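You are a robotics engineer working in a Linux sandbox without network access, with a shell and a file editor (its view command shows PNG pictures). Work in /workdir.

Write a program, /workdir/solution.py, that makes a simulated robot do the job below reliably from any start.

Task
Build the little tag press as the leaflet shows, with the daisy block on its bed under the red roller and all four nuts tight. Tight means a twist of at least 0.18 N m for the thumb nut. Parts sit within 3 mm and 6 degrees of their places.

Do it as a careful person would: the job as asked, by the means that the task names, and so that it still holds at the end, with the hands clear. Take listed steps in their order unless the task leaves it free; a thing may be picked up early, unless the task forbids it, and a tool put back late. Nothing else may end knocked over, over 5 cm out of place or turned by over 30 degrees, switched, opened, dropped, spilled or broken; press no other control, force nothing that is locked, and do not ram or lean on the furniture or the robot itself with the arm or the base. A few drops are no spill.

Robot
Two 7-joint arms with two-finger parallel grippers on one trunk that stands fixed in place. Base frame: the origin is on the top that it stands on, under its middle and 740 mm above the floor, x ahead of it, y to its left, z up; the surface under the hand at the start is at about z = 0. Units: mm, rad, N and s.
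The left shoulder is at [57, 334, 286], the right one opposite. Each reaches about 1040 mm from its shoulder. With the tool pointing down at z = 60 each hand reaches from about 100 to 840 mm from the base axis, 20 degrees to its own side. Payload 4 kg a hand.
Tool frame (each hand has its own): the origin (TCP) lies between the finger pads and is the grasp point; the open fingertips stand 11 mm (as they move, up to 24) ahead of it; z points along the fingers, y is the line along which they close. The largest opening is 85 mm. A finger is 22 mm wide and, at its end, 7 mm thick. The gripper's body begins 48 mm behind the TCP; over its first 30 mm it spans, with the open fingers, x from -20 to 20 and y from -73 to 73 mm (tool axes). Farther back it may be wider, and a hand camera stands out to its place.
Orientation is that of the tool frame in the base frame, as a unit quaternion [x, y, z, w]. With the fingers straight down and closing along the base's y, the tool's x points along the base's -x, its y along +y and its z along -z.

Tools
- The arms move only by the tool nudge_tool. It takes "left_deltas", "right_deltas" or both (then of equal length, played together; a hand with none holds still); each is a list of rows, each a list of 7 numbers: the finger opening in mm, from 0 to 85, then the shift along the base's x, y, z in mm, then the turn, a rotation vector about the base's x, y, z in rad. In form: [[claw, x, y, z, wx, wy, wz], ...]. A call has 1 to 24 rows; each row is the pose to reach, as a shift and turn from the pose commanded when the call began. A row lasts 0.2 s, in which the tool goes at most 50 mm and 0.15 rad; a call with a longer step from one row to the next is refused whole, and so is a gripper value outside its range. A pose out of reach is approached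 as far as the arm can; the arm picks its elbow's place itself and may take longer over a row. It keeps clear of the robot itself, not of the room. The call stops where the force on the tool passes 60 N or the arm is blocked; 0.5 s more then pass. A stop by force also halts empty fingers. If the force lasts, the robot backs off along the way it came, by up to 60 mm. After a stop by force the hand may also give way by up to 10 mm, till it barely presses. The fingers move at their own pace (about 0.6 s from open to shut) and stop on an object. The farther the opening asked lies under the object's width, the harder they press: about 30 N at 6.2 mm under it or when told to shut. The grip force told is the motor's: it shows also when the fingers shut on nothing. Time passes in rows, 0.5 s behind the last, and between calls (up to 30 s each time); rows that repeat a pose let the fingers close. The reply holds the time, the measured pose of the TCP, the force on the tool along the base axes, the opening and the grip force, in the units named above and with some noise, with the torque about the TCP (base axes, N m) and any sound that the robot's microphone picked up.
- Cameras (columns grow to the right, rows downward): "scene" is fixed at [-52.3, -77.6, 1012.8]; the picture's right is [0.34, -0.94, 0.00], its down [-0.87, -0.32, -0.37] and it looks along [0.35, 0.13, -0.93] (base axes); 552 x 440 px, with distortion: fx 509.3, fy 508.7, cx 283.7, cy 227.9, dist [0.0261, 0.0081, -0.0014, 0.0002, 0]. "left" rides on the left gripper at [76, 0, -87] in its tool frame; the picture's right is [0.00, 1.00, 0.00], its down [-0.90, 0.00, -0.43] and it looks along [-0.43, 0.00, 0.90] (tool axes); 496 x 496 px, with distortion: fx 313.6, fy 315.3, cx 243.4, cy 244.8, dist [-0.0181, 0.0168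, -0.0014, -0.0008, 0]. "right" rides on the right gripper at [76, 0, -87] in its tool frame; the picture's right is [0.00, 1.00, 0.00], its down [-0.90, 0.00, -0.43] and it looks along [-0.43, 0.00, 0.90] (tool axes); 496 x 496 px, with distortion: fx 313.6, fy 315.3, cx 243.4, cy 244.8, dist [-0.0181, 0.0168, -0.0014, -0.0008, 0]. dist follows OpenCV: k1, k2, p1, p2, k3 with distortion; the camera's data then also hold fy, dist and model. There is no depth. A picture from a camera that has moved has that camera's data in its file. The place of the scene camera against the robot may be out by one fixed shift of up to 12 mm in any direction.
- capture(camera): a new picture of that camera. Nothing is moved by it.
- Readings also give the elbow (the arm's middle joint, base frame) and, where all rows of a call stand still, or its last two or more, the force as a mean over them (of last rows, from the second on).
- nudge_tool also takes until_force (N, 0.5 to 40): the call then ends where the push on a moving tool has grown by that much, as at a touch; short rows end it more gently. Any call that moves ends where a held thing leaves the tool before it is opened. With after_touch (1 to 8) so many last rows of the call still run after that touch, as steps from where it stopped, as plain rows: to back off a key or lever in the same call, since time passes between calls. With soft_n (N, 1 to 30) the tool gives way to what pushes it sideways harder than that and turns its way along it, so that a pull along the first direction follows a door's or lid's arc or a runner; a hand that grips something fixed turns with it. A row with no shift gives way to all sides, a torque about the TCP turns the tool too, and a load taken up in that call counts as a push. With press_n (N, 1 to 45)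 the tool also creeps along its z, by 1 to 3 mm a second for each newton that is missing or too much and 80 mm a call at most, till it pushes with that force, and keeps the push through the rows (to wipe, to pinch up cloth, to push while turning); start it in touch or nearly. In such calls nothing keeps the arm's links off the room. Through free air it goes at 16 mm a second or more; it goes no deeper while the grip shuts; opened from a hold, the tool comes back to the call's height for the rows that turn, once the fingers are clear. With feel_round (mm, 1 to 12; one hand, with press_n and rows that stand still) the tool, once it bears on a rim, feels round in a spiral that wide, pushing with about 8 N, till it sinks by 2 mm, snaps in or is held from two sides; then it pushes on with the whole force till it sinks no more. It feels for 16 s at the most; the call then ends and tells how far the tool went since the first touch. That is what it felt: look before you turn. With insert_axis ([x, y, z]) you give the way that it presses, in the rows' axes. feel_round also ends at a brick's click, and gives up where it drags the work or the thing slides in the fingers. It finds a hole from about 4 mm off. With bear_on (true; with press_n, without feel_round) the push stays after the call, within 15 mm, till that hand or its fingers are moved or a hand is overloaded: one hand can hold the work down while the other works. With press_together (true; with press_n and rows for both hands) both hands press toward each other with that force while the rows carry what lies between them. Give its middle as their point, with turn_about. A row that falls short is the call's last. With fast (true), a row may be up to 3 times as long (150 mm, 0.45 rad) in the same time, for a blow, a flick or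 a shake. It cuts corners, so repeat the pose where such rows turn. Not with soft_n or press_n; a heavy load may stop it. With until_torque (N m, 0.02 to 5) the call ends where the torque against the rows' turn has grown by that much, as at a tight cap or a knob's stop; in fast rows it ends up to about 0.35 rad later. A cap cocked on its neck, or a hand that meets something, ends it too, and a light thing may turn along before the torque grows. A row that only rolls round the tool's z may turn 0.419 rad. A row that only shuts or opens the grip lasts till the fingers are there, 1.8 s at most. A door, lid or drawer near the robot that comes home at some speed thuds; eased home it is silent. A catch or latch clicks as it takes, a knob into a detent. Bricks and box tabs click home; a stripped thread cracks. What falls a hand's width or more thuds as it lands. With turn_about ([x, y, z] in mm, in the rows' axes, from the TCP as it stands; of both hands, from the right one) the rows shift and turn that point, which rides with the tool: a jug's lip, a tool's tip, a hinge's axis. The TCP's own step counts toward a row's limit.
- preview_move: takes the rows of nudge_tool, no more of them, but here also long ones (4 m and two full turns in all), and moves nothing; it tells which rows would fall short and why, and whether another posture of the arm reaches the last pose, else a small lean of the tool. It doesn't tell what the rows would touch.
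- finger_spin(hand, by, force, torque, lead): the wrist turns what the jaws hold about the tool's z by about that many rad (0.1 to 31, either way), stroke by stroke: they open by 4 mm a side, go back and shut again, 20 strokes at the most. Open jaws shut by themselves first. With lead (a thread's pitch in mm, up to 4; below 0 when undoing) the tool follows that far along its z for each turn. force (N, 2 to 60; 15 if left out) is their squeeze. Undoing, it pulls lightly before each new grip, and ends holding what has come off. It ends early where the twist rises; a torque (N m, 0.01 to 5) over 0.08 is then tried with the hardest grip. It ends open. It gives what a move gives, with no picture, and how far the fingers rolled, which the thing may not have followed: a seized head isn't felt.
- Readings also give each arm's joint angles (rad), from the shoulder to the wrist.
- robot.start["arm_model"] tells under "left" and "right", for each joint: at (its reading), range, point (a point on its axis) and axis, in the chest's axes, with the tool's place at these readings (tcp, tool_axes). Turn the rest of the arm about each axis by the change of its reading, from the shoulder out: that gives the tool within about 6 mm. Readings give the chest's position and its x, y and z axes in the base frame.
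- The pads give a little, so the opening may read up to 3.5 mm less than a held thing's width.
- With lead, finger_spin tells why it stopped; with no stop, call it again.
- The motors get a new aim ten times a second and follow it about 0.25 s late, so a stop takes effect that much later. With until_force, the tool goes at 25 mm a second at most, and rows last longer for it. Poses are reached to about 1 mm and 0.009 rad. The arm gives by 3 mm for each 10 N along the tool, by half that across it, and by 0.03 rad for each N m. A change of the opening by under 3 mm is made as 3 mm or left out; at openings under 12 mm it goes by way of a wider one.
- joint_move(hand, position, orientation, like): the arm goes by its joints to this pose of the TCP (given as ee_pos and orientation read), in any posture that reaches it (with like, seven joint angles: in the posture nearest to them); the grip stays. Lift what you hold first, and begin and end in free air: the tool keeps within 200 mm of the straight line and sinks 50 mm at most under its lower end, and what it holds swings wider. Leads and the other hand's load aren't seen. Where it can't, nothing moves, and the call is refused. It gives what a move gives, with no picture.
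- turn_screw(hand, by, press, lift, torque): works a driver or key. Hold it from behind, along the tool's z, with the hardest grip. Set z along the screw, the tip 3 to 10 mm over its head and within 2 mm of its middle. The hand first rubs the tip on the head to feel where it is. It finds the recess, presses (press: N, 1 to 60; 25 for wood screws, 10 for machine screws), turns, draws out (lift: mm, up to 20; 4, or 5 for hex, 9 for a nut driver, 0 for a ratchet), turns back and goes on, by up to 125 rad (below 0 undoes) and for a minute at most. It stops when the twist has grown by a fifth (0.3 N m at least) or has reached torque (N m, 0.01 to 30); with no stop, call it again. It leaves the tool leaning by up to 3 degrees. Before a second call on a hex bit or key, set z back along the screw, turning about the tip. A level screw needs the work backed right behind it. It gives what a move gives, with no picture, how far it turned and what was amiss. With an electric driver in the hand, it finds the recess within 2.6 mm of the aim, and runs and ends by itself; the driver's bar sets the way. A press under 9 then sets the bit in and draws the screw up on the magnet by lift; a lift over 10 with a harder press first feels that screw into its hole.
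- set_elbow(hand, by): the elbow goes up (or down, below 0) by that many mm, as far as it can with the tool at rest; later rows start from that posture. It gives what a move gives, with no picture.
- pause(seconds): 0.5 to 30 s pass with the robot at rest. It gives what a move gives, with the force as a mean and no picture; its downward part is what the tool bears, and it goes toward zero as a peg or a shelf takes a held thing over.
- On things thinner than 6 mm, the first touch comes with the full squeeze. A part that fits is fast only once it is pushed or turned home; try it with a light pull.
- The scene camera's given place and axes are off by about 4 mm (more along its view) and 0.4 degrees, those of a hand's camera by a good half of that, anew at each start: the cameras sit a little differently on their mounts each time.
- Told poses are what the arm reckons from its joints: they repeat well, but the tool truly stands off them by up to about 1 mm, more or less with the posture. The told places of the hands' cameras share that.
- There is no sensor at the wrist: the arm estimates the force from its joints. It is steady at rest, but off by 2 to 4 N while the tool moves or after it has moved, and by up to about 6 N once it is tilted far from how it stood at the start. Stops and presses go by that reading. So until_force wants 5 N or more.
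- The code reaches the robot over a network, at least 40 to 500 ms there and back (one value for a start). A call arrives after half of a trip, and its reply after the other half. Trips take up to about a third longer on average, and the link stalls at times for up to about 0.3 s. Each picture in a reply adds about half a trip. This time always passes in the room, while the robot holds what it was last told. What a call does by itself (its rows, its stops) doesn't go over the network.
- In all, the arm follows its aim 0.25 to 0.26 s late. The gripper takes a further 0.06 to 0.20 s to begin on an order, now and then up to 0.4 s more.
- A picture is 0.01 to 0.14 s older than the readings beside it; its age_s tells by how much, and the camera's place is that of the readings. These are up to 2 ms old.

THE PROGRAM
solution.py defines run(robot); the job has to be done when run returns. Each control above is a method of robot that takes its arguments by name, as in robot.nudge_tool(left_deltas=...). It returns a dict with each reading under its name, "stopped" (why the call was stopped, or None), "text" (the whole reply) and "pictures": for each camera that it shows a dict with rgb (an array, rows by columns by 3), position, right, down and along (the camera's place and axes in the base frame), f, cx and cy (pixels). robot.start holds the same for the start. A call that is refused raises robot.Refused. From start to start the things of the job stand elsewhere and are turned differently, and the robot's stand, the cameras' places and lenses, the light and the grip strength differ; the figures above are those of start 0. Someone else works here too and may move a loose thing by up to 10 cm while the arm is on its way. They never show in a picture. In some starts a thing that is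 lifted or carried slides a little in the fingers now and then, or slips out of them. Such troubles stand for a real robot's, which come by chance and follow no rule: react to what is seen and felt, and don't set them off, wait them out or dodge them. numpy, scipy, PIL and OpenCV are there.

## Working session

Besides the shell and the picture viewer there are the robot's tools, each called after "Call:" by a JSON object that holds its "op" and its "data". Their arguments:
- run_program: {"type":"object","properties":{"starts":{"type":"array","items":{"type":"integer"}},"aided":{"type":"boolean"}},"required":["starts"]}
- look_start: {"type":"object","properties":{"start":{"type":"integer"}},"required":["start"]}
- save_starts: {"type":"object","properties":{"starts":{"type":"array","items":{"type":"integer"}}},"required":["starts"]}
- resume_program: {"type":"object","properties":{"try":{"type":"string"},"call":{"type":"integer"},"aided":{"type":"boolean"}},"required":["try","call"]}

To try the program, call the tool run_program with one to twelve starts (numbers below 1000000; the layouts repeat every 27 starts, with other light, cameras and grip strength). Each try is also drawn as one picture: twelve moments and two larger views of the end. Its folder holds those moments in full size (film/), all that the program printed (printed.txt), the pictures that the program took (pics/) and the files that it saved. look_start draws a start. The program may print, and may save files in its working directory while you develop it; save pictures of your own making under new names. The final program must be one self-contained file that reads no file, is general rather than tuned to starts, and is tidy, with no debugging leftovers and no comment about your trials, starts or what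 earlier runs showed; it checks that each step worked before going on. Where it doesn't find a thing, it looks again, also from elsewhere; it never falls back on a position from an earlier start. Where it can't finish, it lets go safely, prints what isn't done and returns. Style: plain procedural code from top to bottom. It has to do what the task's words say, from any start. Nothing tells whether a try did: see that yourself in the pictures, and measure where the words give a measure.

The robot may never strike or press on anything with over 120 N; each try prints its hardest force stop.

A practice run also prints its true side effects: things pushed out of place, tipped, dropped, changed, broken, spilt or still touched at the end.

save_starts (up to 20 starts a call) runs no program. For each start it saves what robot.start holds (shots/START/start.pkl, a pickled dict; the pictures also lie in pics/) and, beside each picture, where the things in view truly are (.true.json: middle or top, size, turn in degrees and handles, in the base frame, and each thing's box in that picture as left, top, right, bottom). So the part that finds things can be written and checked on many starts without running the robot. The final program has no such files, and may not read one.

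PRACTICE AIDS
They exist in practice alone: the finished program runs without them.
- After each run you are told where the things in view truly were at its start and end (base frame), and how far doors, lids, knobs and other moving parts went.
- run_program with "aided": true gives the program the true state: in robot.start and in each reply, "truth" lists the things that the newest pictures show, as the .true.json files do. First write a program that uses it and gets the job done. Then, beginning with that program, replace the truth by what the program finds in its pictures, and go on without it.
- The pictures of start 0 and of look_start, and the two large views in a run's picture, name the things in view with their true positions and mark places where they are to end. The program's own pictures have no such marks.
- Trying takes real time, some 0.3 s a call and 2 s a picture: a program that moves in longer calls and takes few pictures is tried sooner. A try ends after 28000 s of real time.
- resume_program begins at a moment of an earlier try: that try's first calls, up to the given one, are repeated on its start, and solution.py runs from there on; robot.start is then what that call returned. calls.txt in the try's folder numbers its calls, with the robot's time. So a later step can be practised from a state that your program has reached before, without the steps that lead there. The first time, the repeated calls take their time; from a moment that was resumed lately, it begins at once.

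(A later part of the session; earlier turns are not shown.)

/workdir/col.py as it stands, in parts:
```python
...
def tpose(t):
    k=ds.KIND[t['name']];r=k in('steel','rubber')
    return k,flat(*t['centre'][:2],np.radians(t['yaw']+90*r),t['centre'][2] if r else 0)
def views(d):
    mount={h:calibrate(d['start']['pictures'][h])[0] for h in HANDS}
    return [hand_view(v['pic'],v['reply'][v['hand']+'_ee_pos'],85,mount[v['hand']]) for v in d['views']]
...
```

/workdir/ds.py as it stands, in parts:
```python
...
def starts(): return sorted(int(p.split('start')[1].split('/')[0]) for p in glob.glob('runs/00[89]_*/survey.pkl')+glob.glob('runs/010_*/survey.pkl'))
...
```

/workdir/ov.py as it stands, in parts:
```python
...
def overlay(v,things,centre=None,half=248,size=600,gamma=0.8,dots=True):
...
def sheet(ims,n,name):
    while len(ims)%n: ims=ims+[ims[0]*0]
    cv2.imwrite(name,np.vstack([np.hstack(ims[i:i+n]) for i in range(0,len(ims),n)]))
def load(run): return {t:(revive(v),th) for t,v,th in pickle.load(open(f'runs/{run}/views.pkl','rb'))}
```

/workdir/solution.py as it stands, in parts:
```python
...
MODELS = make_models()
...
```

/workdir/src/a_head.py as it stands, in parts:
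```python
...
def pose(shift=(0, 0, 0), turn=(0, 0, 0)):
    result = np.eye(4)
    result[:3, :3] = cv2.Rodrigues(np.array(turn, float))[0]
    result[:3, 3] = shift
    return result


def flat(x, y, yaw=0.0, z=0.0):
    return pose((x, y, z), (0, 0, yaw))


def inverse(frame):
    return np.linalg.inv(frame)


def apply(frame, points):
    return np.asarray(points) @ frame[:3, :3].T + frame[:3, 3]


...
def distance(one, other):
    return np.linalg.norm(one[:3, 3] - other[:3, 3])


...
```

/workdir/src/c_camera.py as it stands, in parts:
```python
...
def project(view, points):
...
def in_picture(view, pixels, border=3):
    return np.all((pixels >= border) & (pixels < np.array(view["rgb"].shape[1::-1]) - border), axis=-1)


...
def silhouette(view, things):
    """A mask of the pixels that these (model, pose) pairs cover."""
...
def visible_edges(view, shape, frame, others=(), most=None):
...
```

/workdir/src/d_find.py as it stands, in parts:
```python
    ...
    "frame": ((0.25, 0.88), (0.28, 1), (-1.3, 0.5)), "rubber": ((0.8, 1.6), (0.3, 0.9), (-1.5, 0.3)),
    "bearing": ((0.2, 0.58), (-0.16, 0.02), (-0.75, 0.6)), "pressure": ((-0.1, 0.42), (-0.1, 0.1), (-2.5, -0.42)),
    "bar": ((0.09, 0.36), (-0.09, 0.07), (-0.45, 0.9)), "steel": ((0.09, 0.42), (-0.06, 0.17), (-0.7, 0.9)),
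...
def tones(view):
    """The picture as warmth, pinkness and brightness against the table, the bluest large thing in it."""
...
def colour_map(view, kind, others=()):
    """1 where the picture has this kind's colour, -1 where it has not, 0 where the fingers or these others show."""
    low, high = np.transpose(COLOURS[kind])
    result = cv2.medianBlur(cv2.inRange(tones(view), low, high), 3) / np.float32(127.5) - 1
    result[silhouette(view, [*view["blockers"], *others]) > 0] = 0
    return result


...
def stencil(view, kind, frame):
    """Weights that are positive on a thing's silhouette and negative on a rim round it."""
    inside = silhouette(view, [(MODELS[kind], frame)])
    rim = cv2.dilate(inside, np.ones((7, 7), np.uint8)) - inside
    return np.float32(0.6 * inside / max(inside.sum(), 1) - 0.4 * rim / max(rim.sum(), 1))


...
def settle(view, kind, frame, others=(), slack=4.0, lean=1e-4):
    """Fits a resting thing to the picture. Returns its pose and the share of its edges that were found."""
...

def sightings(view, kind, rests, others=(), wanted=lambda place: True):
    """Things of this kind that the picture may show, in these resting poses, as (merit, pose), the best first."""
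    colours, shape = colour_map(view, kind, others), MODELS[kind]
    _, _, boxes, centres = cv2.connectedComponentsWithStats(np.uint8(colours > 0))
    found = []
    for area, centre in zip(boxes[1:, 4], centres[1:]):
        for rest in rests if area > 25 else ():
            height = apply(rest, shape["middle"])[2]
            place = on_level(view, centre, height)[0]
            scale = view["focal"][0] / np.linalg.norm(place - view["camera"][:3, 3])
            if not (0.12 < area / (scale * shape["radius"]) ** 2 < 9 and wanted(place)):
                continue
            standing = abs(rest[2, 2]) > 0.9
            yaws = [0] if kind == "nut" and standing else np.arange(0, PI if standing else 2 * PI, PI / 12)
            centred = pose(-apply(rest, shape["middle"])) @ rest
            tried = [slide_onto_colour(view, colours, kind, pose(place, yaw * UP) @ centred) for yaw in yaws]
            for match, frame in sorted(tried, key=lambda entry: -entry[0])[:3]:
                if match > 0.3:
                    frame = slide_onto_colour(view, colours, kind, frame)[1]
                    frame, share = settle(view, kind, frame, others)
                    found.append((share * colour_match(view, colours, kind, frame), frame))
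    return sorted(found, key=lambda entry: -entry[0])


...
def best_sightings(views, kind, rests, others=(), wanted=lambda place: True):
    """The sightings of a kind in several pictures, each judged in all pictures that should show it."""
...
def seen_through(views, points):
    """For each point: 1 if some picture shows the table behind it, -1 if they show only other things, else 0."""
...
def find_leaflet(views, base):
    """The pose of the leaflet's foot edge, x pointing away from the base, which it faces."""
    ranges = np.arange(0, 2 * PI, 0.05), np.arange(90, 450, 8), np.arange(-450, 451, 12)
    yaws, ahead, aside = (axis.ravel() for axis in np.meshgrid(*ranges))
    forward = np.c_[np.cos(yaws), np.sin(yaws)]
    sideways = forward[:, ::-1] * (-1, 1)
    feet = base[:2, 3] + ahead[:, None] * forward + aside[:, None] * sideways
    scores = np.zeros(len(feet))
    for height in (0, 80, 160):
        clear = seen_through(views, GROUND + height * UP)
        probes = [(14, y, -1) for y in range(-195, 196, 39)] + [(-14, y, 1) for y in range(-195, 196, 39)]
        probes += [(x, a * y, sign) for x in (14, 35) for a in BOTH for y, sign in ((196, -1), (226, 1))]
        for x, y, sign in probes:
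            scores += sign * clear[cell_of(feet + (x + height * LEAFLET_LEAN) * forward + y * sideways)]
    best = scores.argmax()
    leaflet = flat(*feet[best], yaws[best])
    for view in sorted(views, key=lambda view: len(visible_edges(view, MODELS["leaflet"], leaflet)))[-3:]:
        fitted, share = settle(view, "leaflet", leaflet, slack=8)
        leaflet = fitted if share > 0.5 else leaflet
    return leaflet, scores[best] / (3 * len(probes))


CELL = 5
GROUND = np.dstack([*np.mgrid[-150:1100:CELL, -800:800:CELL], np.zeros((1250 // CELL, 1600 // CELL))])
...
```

View /workdir/v/a.png

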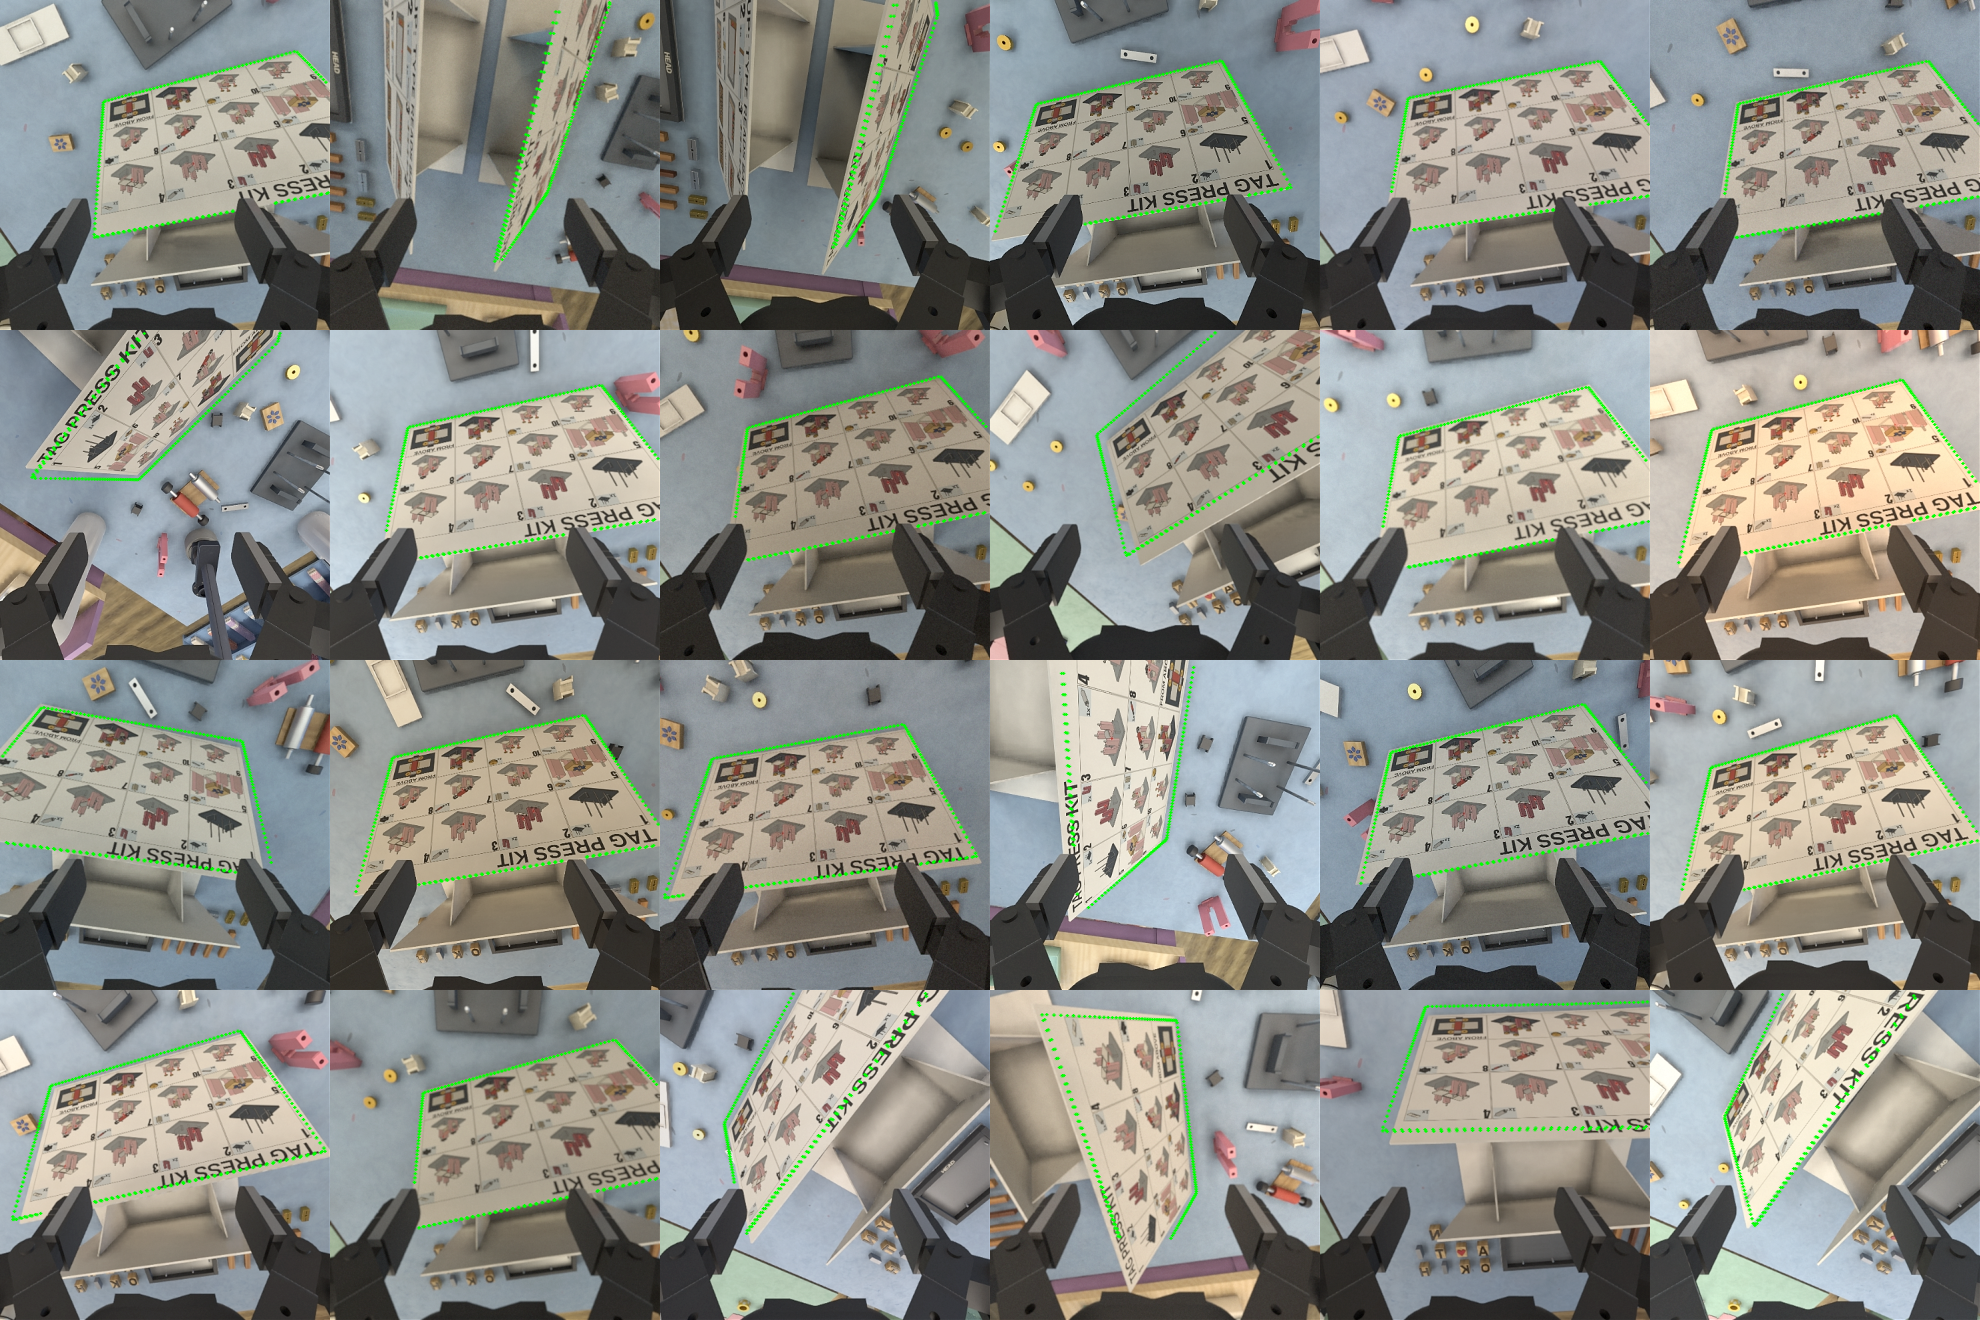

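```bash
cd /workdir && python - <<'EOF'
s=open('src/d_find.py').read()
a=s.index('    leaflet = flat(*feet[best], yaws[best])');b=s.index('CELL = 5')
s=s[:a]+'''    rough = flat(*feet[best], yaws[best])
    near = sorted(views, key=lambda view: len(visible_edges(view, MODELS["leaflet"], rough)))[-3:]
    offsets = itertools.product((0, 10, 20), (-14, 0, 14), (-0.04, 0, 0.04), near)
    fitted = [settle(view, "leaflet", rough @ flat(x, y, yaw), slack=8)[0] for x, y, yaw, view in offsets]
    return max(fitted, key=lambda frame: sum(settle(view, "leaflet", frame, slack=2)[1] for view in near))


'''+s[b:]
s=s.replace('''            for match, frame in sorted(tried, key=lambda entry: -entry[0])[:3]:
                if match > 0.3:''','''            for match, frame in sorted(tried, key=lambda entry: -entry[0])[:2]:
                if match > 0.3:''')
open('src/d_find.py','w').write(s)
EOF
cat > d14.py <<'EOF'
from col import *
import time
COUNT={'frame':2,'rubber':1,'steel':1,'bed':1,'daisy':1,'bearing':2,'nut':4,'pressure':2,'bar':2}
for i in (list(map(int,sys.argv[1:])) or ds.starts()):
    d=ds.load(i);T=[tpose(t) for t in d['all'] if t['name'] in ds.KIND];t0=time.time()
    V=views(d)
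    B=best_sightings(V,'base',[np.eye(4)],wanted=lambda p:-60<p[0]<1000 and abs(p[1])<720)[0][1]
    L=find_leaflet(V,B)
    tl=[np.round(apply(inverse(L),t['centre'])[:2]).tolist() for t in d['all'] if 'leaflet' in t['name']]
    def wanted(p):
        q=apply(inverse(L),p)
        return -60<p[0]<1000 and abs(p[1])<720 and (q[0]<0 or q[0]<260 and abs(q[1])>210)
    others=[(MODELS['leaflet'],L),(MODELS['base'],B)];out='';found=[]
    for k,n in COUNT.items():
        S=best_sightings(V,k,[pose((0,0,{'steel':21,'rubber':22}.get(k,0)))],others,wanted)
        err=[min([distance(f,p) for kk,p in T if kk==k]) for m,f in S[:n]]
        out+=f" {k[:3]} {S[n-1][0] if len(S)>=n else 0:.2f}/{S[n][0] if len(S)>n else 0:.2f}"+(f" ERR{np.round(err)}" if max(err)>5 else '')
        others+=[(MODELS[k],f) for m,f in S[:n]];found+=[(k,f) for m,f in S[:n]]
    dep=max(apply(inverse(L),f[:3,3])[0] for k,f in found)
    print(i,len(T),out,'dep',round(dep),tl,round(time.time()-t0),flush=True)
    pickle.dump(dict(base=B,leaflet=L,found=found,ground=seen_through(V,GROUND)),open(f'v/found{i}.pkl','wb'))
EOF
(python d14.py 0 1 2 3 4 5 6 7 8 9 10 11 > /tmp/a.txt &  python d14.py 12 13 14 15 16 17 18 19 21 22 24 25 > /tmp/b.txt; wait); cat /tmp/a.txt /tmp/b.txt
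```

```text
0 16  fra 0.64/0.00 rub 0.27/0.00 ste 0.51/0.00 bed 0.68/0.00 dai 0.50/0.20 bea 0.67/0.00 nut 0.65/0.00 ERR[120.   1.   3.   2.] pre 0.59/0.00 bar 0.60/0.00 dep 66 [] 33
1 17  fra 0.71/0.00 rub 0.24/0.00 ste 0.41/0.20 bed 0.69/0.00 dai 0.55/0.00 bea 0.75/0.00 nut 0.63/0.00 pre 0.63/0.00 bar 0.60/0.00 dep 16 [] 26
2 17  fra 0.51/0.00 rub 0.19/0.00 ste 0.42/0.16 bed 0.66/0.00 dai 0.38/0.11 bea 0.65/0.00 nut 0.65/0.00 pre 0.55/0.20 bar 0.53/0.00 dep 38 [] 26
3 16  fra 0.65/0.00 rub 0.31/0.00 ste 0.48/0.19 bed 0.68/0.12 dai 0.41/0.25 bea 0.56/0.00 nut 0.56/0.00 ERR[ 1.  3.  3. 88.] pre 0.57/0.00 bar 0.61/0.22 dep 136 [] 31
4 16  fra 0.66/0.00 rub 0.27/0.00 ste 0.44/0.17 bed 0.75/0.00 dai 0.55/0.19 bea 0.65/0.00 nut 0.72/0.00 ERR[  2.   2.   1. 300.] pre 0.60/0.00 bar 0.37/0.19 dep 13 [] 28
5 17  fra 0.68/0.00 rub 0.27/0.00 ste 0.46/0.17 bed 0.70/0.00 dai 0.53/0.24 bea 0.55/0.00 nut 0.65/0.00 pre 0.53/0.00 bar 0.57/0.25 dep -24 [] 31
6 17  fra 0.60/0.19 rub 0.29/0.00 ste 0.60/0.00 bed 0.73/0.00 dai 0.50/0.24 bea 0.67/0.00 nut 0.70/0.00 pre 0.51/0.00 bar 0.59/0.22 dep 64 [] 30
7 16  fra 0.68/0.00 rub 0.27/0.00 ste 0.43/0.19 bed 0.65/0.00 dai 0.52/0.27 bea 0.54/0.00 nut 0.71/0.00 ERR[  4.   3.   1. 463.] pre 0.52/0.00 bar 0.65/0.24 dep 145 [] 31
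8 16  fra 0.67/0.00 rub 0.27/0.00 ste 0.51/0.19 bed 0.72/0.00 dai 0.48/0.23 bea 0.63/0.00 nut 0.67/0.00 ERR[  2. 189.   0.   1.] pre 0.59/0.00 bar 0.60/0.21 dep 87 [] 30
9 17  fra 0.70/0.00 rub 0.23/0.00 ste 0.58/0.00 bed 0.70/0.00 dai 0.42/0.19 bea 0.67/0.00 nut 0.53/0.00 pre 0.60/0.00 bar 0.53/0.21 dep 172 [] 28
10 17  fra 0.66/0.00 rub 0.25/0.00 ste 0.44/0.19 bed 0.71/0.00 dai 0.49/0.26 bea 0.65/0.00 nut 0.65/0.00 pre 0.49/0.00 bar 0.59/0.22 dep -19 [[98.0, 1.0]] 26
11 17  fra 0.53/0.00 rub 0.31/0.00 ste 0.34/0.15 bed 0.56/0.00 dai 0.51/0.21 bea 0.58/0.00 nut 0.55/0.00 pre 0.59/0.00 bar 0.40/0.16 dep 121 [[94.0, 0.0]] 30
12 16  fra 0.74/0.00 rub 0.29/0.00 ste 0.55/0.18 bed 0.69/0.00 dai 0.53/0.19 bea 0.63/0.20 nut 0.65/0.00 ERR[  1. 127.   2.   2.] pre 0.57/0.00 bar 0.70/0.19 dep 109 [] 36
13 16  fra 0.64/0.00 rub 0.30/0.00 ste 0.38/0.24 bed 0.68/0.00 dai 0.55/0.22 bea 0.66/0.00 nut 0.68/0.00 ERR[126.   2.   3.   3.] pre 0.52/0.00 bar 0.63/0.22 dep 82 [] 31
14 16  fra 0.58/0.00 rub 0.26/0.00 ste 0.48/0.19 bed 0.58/0.00 dai 0.53/0.29 bea 0.57/0.00 nut 0.69/0.00 ERR[86.  2.  1.  2.] pre 0.58/0.00 bar 0.57/0.20 dep 94 [] 31
15 16  fra 0.56/0.00 rub 0.25/0.08 ste 0.46/0.16 bed 0.52/0.00 dai 0.37/0.19 bea 0.63/0.00 nut 0.55/0.00 ERR[  3. 189.   3.   1.] pre 0.59/0.00 bar 0.72/0.21 dep -54 [] 27
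16 16  fra 0.66/0.00 rub 0.28/0.00 ste 0.53/0.19 bed 0.69/0.00 dai 0.48/0.20 bea 0.70/0.00 nut 0.60/0.00 ERR[  0. 107.   1.   2.] pre 0.60/0.00 bar 0.73/0.00 dep 131 [] 29
17 16  fra 0.61/0.00 rub 0.26/0.00 ste 0.37/0.17 bed 0.64/0.00 dai 0.51/0.21 bea 0.70/0.00 nut 0.60/0.00 ERR[  1. 256.   3.   1.] pre 0.57/0.19 bar 0.62/0.00 dep 64 [] 31
18 16  fra 0.70/0.00 rub 0.30/0.00 ste 0.41/0.17 bed 0.64/0.00 dai 0.55/0.27 bea 0.66/0.00 nut 0.57/0.00 ERR[  2. 142.   1.   2.] pre 0.65/0.00 bar 0.62/0.00 dep 63 [] 29
19 17  fra 0.68/0.00 rub 0.23/0.00 ste 0.47/0.16 bed 0.75/0.00 dai 0.44/0.21 bea 0.72/0.00 nut 0.67/0.00 pre 0.00/0.00 bar 0.60/0.19 dep 61 [[99.0, 0.0]] 29
21 16  fra 0.66/0.00 rub 0.23/0.00 ste 0.53/0.20 bed 0.60/0.00 dai 0.47/0.22 bea 0.53/0.00 nut 0.62/0.00 ERR[  2. 145.   1.   2.] pre 0.47/0.00 bar 0.62/0.20 dep 97 [] 26Traceback (most recent call last):
  File "/workdir/d14.py", line 17, in <module>
    out+=f" {k[:3]} {S[n-1][0] if len(S)>=n else 0:.2f}/{S[n][0] if len(S)>n else 0:.2f}"+(f" ERR{np.round(err)}" if max(err)>5 else '')
                                                                                                                     ~~~^^^^^
ValueError: max() iterable argument is empty
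```

```bash
cd /workdir && cat > d15.py <<'EOF'
from col import *
ims=[]
for i,kind in [(19,'pressure'),(22,'bed'),(22,'rubber'),(22,'steel')]:
    d=ds.load(i);T=[tpose(t) for t in d['all'] if t['name'] in ds.KIND]
    p=min([p for k,p in T if k==kind],key=lambda p:p[0,3]);print(i,kind,p[:3,3])
    r=[]
    for n,v in enumerate(views(d)):
        u=project(v,p[:3,3])
        if in_picture(v,u): r.append(overlay(v,[(kind,p)],centre=p[:3,3],half=70,size=300,dots=False))
    ims+=(r+[np.zeros((300,300,3),np.uint8)]*5)[:5]
sheet(ims,5,'v/a.png')
EOF
python d15.py; sed -i 's/if max(err)>5/if max(err+[0])>5/' d14.py; python d14.py 22 24 25
```

```text
19 pressure [59. 62.  0.]
22 bed [100. 535.   0.]
22 rubber [859. 360.  22.]
22 steel [802. 397.  21.]
22 17  fra 0.64/0.00 rub 0.00/0.00 ste 0.46/0.19 bed 0.54/0.00 dai 0.45/0.23 bea 0.61/0.00 nut 0.62/0.00 pre 0.52/0.29 bar 0.60/0.00 dep 76 [[97.0, 1.0]] 27
24 17  fra 0.40/0.00 rub 0.28/0.00 ste 0.47/0.15 bed 0.60/0.00 dai 0.51/0.20 bea 0.63/0.18 nut 0.59/0.00 pre 0.57/0.00 bar 0.72/0.21 dep 121 [] 32
25 17  fra 0.68/0.00 rub 0.21/0.00 ste 0.48/0.20 bed 0.66/0.00 dai 0.46/0.24 bea 0.59/0.00 nut 0.48/0.00 pre 0.55/0.00 bar 0.56/0.00 dep 64 [] 26
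```

View /workdir/v/a.png

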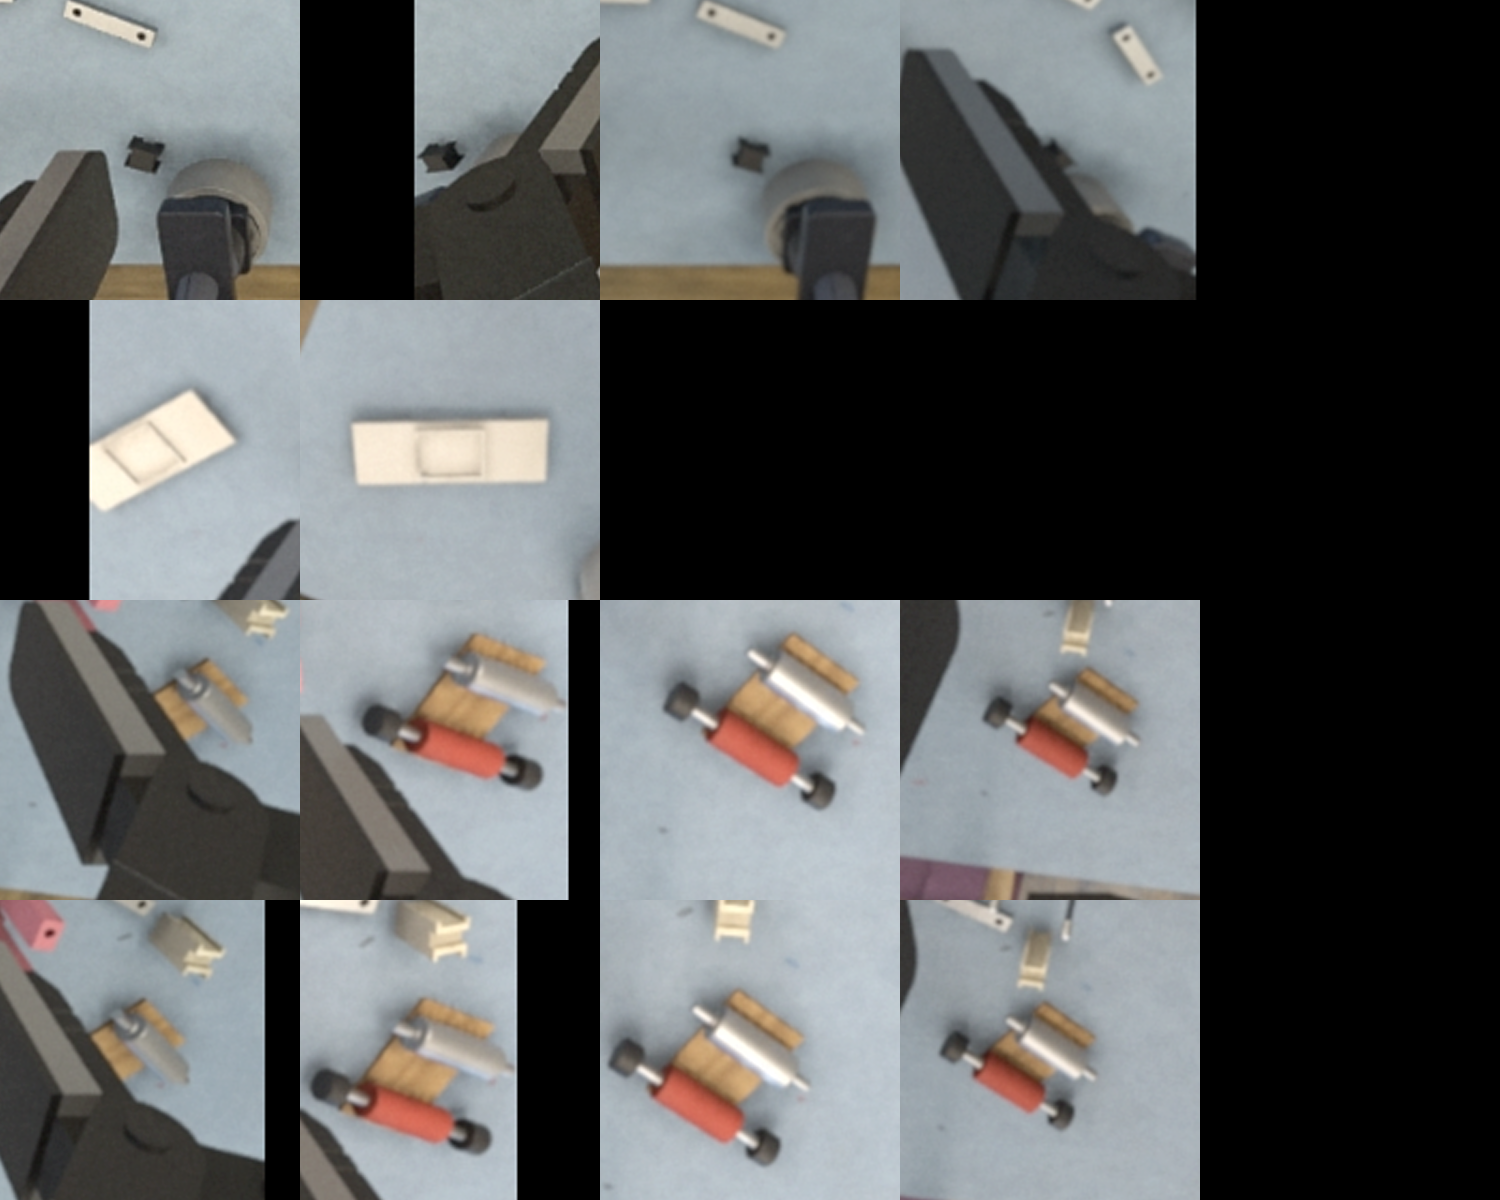

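```bash
cd /workdir && python - <<'EOF'
s=open('src/d_find.py').read()
s=s.replace('''    inside = silhouette(view, [(MODELS[kind], frame)])
''','''    solids = MODELS[kind]["solids"]
    inside = silhouette(view, [({"solids": solids[:1] if kind == "rubber" else solids}, frame)])
''')
s=s.replace('''    """Weights that are positive on a thing's silhouette and negative on a rim round it."""''','''    """Weights that are positive on a thing's coloured body and negative on a rim round it."""''')
s=s.replace('''def sightings(''','''def patches(colours):
    """The area and centre of each coloured patch, also of those that hang on another by a thin neck."""
    found = []
    for neck in (1, 5, 11):
        mask = cv2.morphologyEx(np.uint8(colours > 0), cv2.MORPH_OPEN, np.ones((neck, neck), np.uint8))
        _, _, boxes, centres = cv2.connectedComponentsWithStats(mask)
        for area, centre in zip(boxes[1:, 4], centres[1:]):
            if area > 25 and all(np.linalg.norm(centre - other) > 0.4 * area ** 0.5 for _, other in found):
                found.append((area, centre))
    return found


def sightings(''')
s=s.replace('''    _, _, boxes, centres = cv2.connectedComponentsWithStats(np.uint8(colours > 0))
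    found = []
    for area, centre in zip(boxes[1:, 4], centres[1:]):
        for rest in rests if area > 25 else ():''','''    found = []
    for area, centre in patches(colours):
        for rest in rests:''')
open('src/d_find.py','w').write(s)
EOF
(python d14.py 19 0 2 > /tmp/a.txt &  python d14.py 22 24 11 > /tmp/b.txt; wait); cat /tmp/a.txt /tmp/b.txt
```

```text
19 17  fra 0.68/0.00 rub 0.49/0.00 ste 0.47/0.17 bed 0.75/0.00 dai 0.44/0.21 bea 0.72/0.00 nut 0.67/0.00 pre 0.00/0.00 bar 0.60/0.19 dep 61 [[99.0, 0.0]] 37
0 16  fra 0.64/0.00 rub 0.56/0.00 ste 0.51/0.00 bed 0.68/0.00 dai 0.50/0.20 bea 0.67/0.00 nut 0.65/0.00 ERR[120.   1.   3.   2.] pre 0.59/0.00 bar 0.60/0.00 dep 66 [] 38
2 17  fra 0.51/0.00 rub 0.41/0.00 ste 0.42/0.16 bed 0.66/0.00 dai 0.38/0.11 bea 0.65/0.00 nut 0.65/0.00 pre 0.55/0.22 bar 0.53/0.00 dep 38 [] 34
22 17  fra 0.64/0.00 rub 0.43/0.00 ste 0.47/0.19 bed 0.54/0.00 dai 0.46/0.19 bea 0.61/0.00 nut 0.62/0.00 pre 0.52/0.00 bar 0.60/0.00 dep 76 [[97.0, 1.0]] 33
24 17  fra 0.40/0.00 rub 0.56/0.00 ste 0.47/0.15 bed 0.60/0.00 dai 0.51/0.20 bea 0.63/0.18 nut 0.59/0.00 pre 0.57/0.00 bar 0.72/0.21 dep 121 [] 45
11 17  fra 0.53/0.00 rub 0.64/0.00 ste 0.34/0.15 bed 0.56/0.00 dai 0.51/0.21 bea 0.58/0.00 nut 0.55/0.00 pre 0.59/0.00 bar 0.40/0.16 dep 121 [[94.0, 0.0]] 39
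```

```bash
cd /workdir && python - <<'EOF'
import pickle
s=pickle.load(open('shots/0/start.pkl','rb'))
print([k for k in s]); print(s['arm_model']['left']); print(s['text'][:1500])
for i in (1,6,9,15,22,30):
    s=pickle.load(open(f'shots/{i}/start.pkl','rb'));print(i,s['pictures']['scene']['position'],s['chest position'],s['left_ee_pos'],s['right_ee_pos'],s['arm_model']['left']['point'][:2])
EOF
cat ex4.py | sed -n 95,130p | cut -c1-220
```

```text
['stopped', 'text', 't', 'left_ee_pos', 'left_orientation', 'left_ft_force', 'left_torque', 'left_opening', 'left_gripper_force', 'left_joint angles', 'left_elbow', 'right_ee_pos', 'right_orientation', 'right_ft_force', 'right_torque', 'right_opening', 'right_gripper_force', 'right_joint angles', 'right_elbow', 'chest position', 'chest axes', 'pictures', 'arm_model']
{'at': [-0.66916, 0.588, -1.26327, 1.65527, 0.57735, 1.33151, 2.45079], 'range': [[-3.05433, 3.05433], [-2.19911, 2.19911], [-3.05433, 3.05433], [0.03491, 2.53073], [-3.05433, 3.05433], [-2.04204, 2.04204], [-3.05433, 3.05433]], 'point': [[60.0, 330.0, -128.3], [56.7, 334.2, 0.0], [144.2, 411.6, 175.1], [233.0, 479.4, 353.5], [386.4, 345.9, 307.4], [465.7, 280.2, 282.2], [465.7, 280.4, 114.7]], 'axis': [[0.0, 0.0, -1.0], [-0.6204, 0.7843, 0.0], [0.4351, 0.3442, 0.832], [0.4342, 0.7293, -0.5287], [0.7492, -0.6182, -0.2375], [0.6368, 0.771, 0.0018], [0.0008, 0.0017, -1.0]], 'slides': [False, False, False, False, False, False, False], 'tcp': [465.8, 280.6, -27.3], 'tool_axes': [[-1.0, -0.0005, -0.0008], [-0.0005, 1.0, 0.0017], [0.0008, 0.0017, -1.0]]}
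t: 0.0
left_ee_pos: [465.7, 280.7, 258.6]
left_orientation: [0.0, 1.0, 0.001, 0.0]
left_ft_force: [0.0, 0.0, 0.0]
left_torque: [0.0, 0.0, 0.0]
left_opening: 85.3
left_gripper_force: 0.0
left_joint angles: [-0.668, 0.588, -1.264, 1.655, 0.578, 1.332, 2.45]
left_elbow: [232.8, 479.1, 639.2]
right_ee_pos: [442.3, -126.0, 300.7]
right_orientation: [0.0, 1.0, 0.0, 0.0]
right_ft_force: [0.0, 0.0, 0.0]
right_torque: [0.0, 0.0, 0.0]
right_opening: 85.3
right_gripper_force: 0.0
right_joint angles: [0.052, 0.377, -0.632, 1.489, 0.225, 1.347, 2.442]
right_elbow: [212.1, -329.2, 678.0]
chest position: [-0.1, 0.1, 285.9]
chest axes: [[1.0, 0.0, 0.0], [0.0, 1.0, 0.0], [0.0, 0.0, 1.0]]
1 [ 722.1  599.4 1089.3] [-0.0, 0.1, 285.9] [478.8, 484.7, 327.8] [371.7, 59.6, 328.0] [[60.0, 330.0, -128.3], [61.6, 335.1, 0.0]]
6 [-730.7  133.3  923.4] [-0.2, 0.0, 285.9] [541.0, -55.4, 280.8] [436.6, -450.6, 254.6] [[60.0, 330.0, -128.3], [62.6, 334.7, 0.0]]
9 [-311.9  -64.4  797.1] [-0.1, -0.1, 285.7] [457.7, 42.6, 258.5] [454.8, -432.0, 339.7] [[60.0, 330.0, -128.3], [62.7, 334.7, 0.0]]
15 [ 704.6  504.2 1069.8] [-0.2, -0.1, 285.9] [470.4, 562.0, 291.6] [376.4, 3.3, 296.5] [[60.0, 330.0, -128.3], [59.1, 335.3, 0.0]]
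22 [ 648.4  620.7 1114.8] [-0.1, -0.0, 285.6] [423.3, 486.9, 295.8] [374.9, 18.6, 348.7] [[60.0, 330.0, -128.3], [60.2, 335.4, 0.0]]
30 [-8.650e+01  2.000e-01  7.981e+02] [0.0, 0.1, 285.7] [428.9, 166.8, 260.9] [498.2, -216.8, 306.4] [[60.0, 330.0, -128.3], [59.7, 335.4, 0.0]]
    return flat(*t['centre'][:2],np.radians(t['yaw']+90*roller),t['centre'][2] if roller else 0)

def run(robot):
    global robot_
    robot_=robot
    state.update(robot=robot,start=robot.start,reply=robot.start,claw={h:85. for h in HANDS},mount={h:MOUNT.copy() for h in HANDS})
    state['start']=dict(START)
    state['mount']['left'][:3,3]=(74.46,-0.24,-86.31);state['mount']['right'][:3,3]=(77.64,-0.05,-90.21)
    command('pause',seconds=0.5)
    state['press']=flat(357,95,np.radians(90))
    h='right'
    if state['reply']['t']>700:
        for tq in (0.25,0.32,0.4,0.5,0.65,0.8,1.1):
            r=command('finger_spin',hand=h,by=2.0,force=15,torque=tq,lead=1.0)
            note(tq,{k:v for k,v in r.items() if not k.startswith(('left_','right_','chest','truth','text'))},reading(h,'torque'),reading(h,'ft_force'))
            r=robot.capture(camera=h);note([(t['centre'],t['yaw']) for t in r['truth'] if t['name'] in('tag press base','thumb nut') and t['centre'][2]>50])
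        note(state['reply']['text'])
        return
    state['built']=[('frame',flat(0,50,0,17)),('frame',flat(0,-50,0,17)),('steel',flat(0,0,PI/2,37))]
    P=flat(390,-150,np.radians(112));shape=MODELS['bed']
    for name,G,w in [('end',pointing_down(81,0,1.2+fingertip(56),0),56),('rim',pointing_down(0,0,10.2+fingertip(57),PI/2),57),('rim',pointing_down(0,0,11+fingertip(57),PI/2),57)]:
        if name=='rim' and goodness(h,P@G)<goodness(h,P@flat(0,0,PI)@G): G=flat(0,0,PI)@G
        state['claw'][h]=72;travel(h,raised(P@G,70))
        v=look(h);m,s,c=fit(v,[(shape,P)],(3,3,0.01,1e-3,1e-3,0.05));P=m@P;note(name,s,c)
        move(h,[raised(P@G,25)]);move(h,[P@G],step=10);note('err',vec(inverse(P@G)@tool_pose(h)),force(h));note(set_claw(h,0))
        inhand=inverse(tool_pose(h))@P;first=inhand
        for k,goals in enumerate([[raised(P@G,40)],[raised(P@G,60)@pose(turn=(0,0,0.5)),raised(P@G,120),raised(P@G,40)],None]):
            if goals: move(h,goals,step=15 if k==0 else 40)
            else: command('pause',seconds=20)
            v=look(h);m,s,c=fit(v,[(shape,v['tool']@inhand)],(2,0.5,1,0.05,0.05,0.02),v['tool']);inhand=inverse(v['tool'])@m@v['tool']@inhand
            note('inhand',vec(inhand@inverse(first)),s,c,force(h),reading(h,'opening'));keep(f'{name}{k}',v,[('bed',v['tool']@inhand)])
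        move(h,[raised(P,6)@inverse(inhand)],step=10);move(h,[raised(P,0.3)@inverse(inhand)],step=2);set_claw(h,72);move(h,[raised(P@G,70)])
    state['loose']=[dict(kind='bed',pose=P@flat(0,0,PI)),dict(kind='daisy',pose=flat(581,-190,np.radians(20)))]
    state['active']='right'
    do_step(3);do_step(4)
START={'arm_model': {'left': {'at': [0.14957, 0.32969, -0.45972, 1.48353, 0.14818, 1.36188, 2.52462], 'range': [[-3.05433, 3.05433], [-2.19911, 2.19911], [-3.05433, 3.05433], [0.03491, 2.53073], [-3.05433, 3.05433], [-2.
```

```bash
cd /workdir && python - <<'EOF'
s=open('src/d_find.py').read()
s=s.replace('"pressure": ((-0.1, 0.42), (-0.1, 0.1), (-2.5, -0.42))','"pressure": ((0.13, 0.42), (-0.1, 0.1), (-2.5, -0.4))')
s=s.replace('''    result = cv2.medianBlur(cv2.inRange(tones(view), low, high), 3) / np.float32(127.5) - 1
''','''    mask = cv2.inRange(tones(view), low, high)
    if kind in ("base", "pressure"):
        mask |= cv2.inRange(tones(view), (-0.2, -0.15, -5), (0.45, 0.15, -0.9))
    result = cv2.medianBlur(mask, 3) / np.float32(127.5) - 1
''')
open('src/d_find.py','w').write(s)
EOF
cat > d16.py <<'EOF'
from col import *
d=ds.load(19);V=views(d);ims=[]
for n in (0,5):
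    v=V[n];u=project(v,[59,62,9]).astype(int);print(tones(v)[u[1]-14:u[1]+15:4,u[0]-14:u[0]+15:4,2].round(1),tones(v)[u[1]-14:u[1]+15:4,u[0]-14:u[0]+15:4,0].round(2))
    print([(round(m,2),f[:2,3].round()) for m,f in sightings(v,'pressure',[np.eye(4)],wanted=lambda p:np.linalg.norm(p[:2]-(59,62))<60)])
EOF
python d16.py
```

```text
[[-0.1 -0.1 -0.1 -0.1 -0.1 -0.1 -0.1 -0.1]
 [-0.1 -0.1 -0.2 -0.2 -0.2 -0.2 -0.2 -0.1]
 [-0.1 -0.2 -1.5 -1.4 -0.9 -0.8 -0.3 -0.2]
 [-0.1 -0.3 -1.  -1.3 -1.5 -1.6 -0.5 -0.4]
 [-0.1 -0.4 -1.1 -1.1 -1.2 -0.9 -0.5 -0.5]
 [-0.2 -0.3 -0.7 -1.1 -1.2 -0.7 -0.5 -0.5]
 [-0.1 -0.2 -0.2 -0.3 -0.3 -0.4 -0.5 -0.6]
 [-0.1 -0.1 -0.2 -0.2 -0.3 -0.4 -0.5 -0.7]] [[-0.01 -0.01  0.   -0.02 -0.01 -0.    0.    0.01]
 [ 0.   -0.01 -0.01 -0.01  0.01  0.01  0.    0.  ]
 [-0.01  0.01  0.03  0.01  0.03  0.01  0.02 -0.  ]
 [-0.02  0.    0.17  0.23  0.16  0.07  0.01  0.01]
 [-0.01  0.01  0.25  0.26  0.26  0.06  0.   -0.01]
 [-0.02  0.    0.07  0.19  0.2   0.01 -0.01 -0.02]
 [-0.01 -0.02 -0.01 -0.01  0.01 -0.01 -0.01  0.04]
 [-0.02 -0.02 -0.02 -0.02 -0.02 -0.02  0.01  0.1 ]]
[(0.66, array([60., 65.])), (0.64, array([61., 65.]))]
[[-0.  -0.  -0.  -0.  -0.  -0.   0.   0. ]
 [-0.  -0.1 -0.1 -0.2 -0.2 -0.1 -0.1 -0.1]
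 [-0.1 -0.2 -0.6 -1.2 -0.7 -0.5 -0.2 -0.2]
 [-0.1 -0.3 -0.9 -1.1 -1.2 -1.4 -0.4 -0.3]
 [-0.1 -0.3 -1.4 -1.1 -1.1 -0.7 -0.4 -0.4]
 [-0.1 -0.2 -0.5 -0.8 -1.1 -0.6 -0.5 -0.5]
 [-0.1 -0.1 -0.2 -0.2 -0.3 -0.4 -0.6 -0.7]
 [-0.  -0.1 -0.1 -0.2 -0.3 -0.4 -0.6 -0.6]] [[ 0.    0.    0.01  0.    0.01 -0.    0.01 -0.  ]
 [ 0.01  0.    0.01 -0.01 -0.   -0.   -0.   -0.  ]
 [ 0.    0.01  0.    0.01  0.    0.   -0.01 -0.01]
 [-0.    0.    0.03  0.24  0.2   0.09 -0.   -0.01]
 [-0.01 -0.01  0.13  0.28  0.29  0.08  0.01 -0.01]
 [-0.01 -0.01  0.03  0.1   0.21  0.03  0.01  0.05]
 [-0.01 -0.02 -0.02 -0.   -0.    0.01  0.04  0.12]
 [-0.01 -0.01 -0.01 -0.01 -0.02  0.02  0.09  0.11]]
[(0.51, array([60., 63.])), (0.37, array([60., 63.]))]
```

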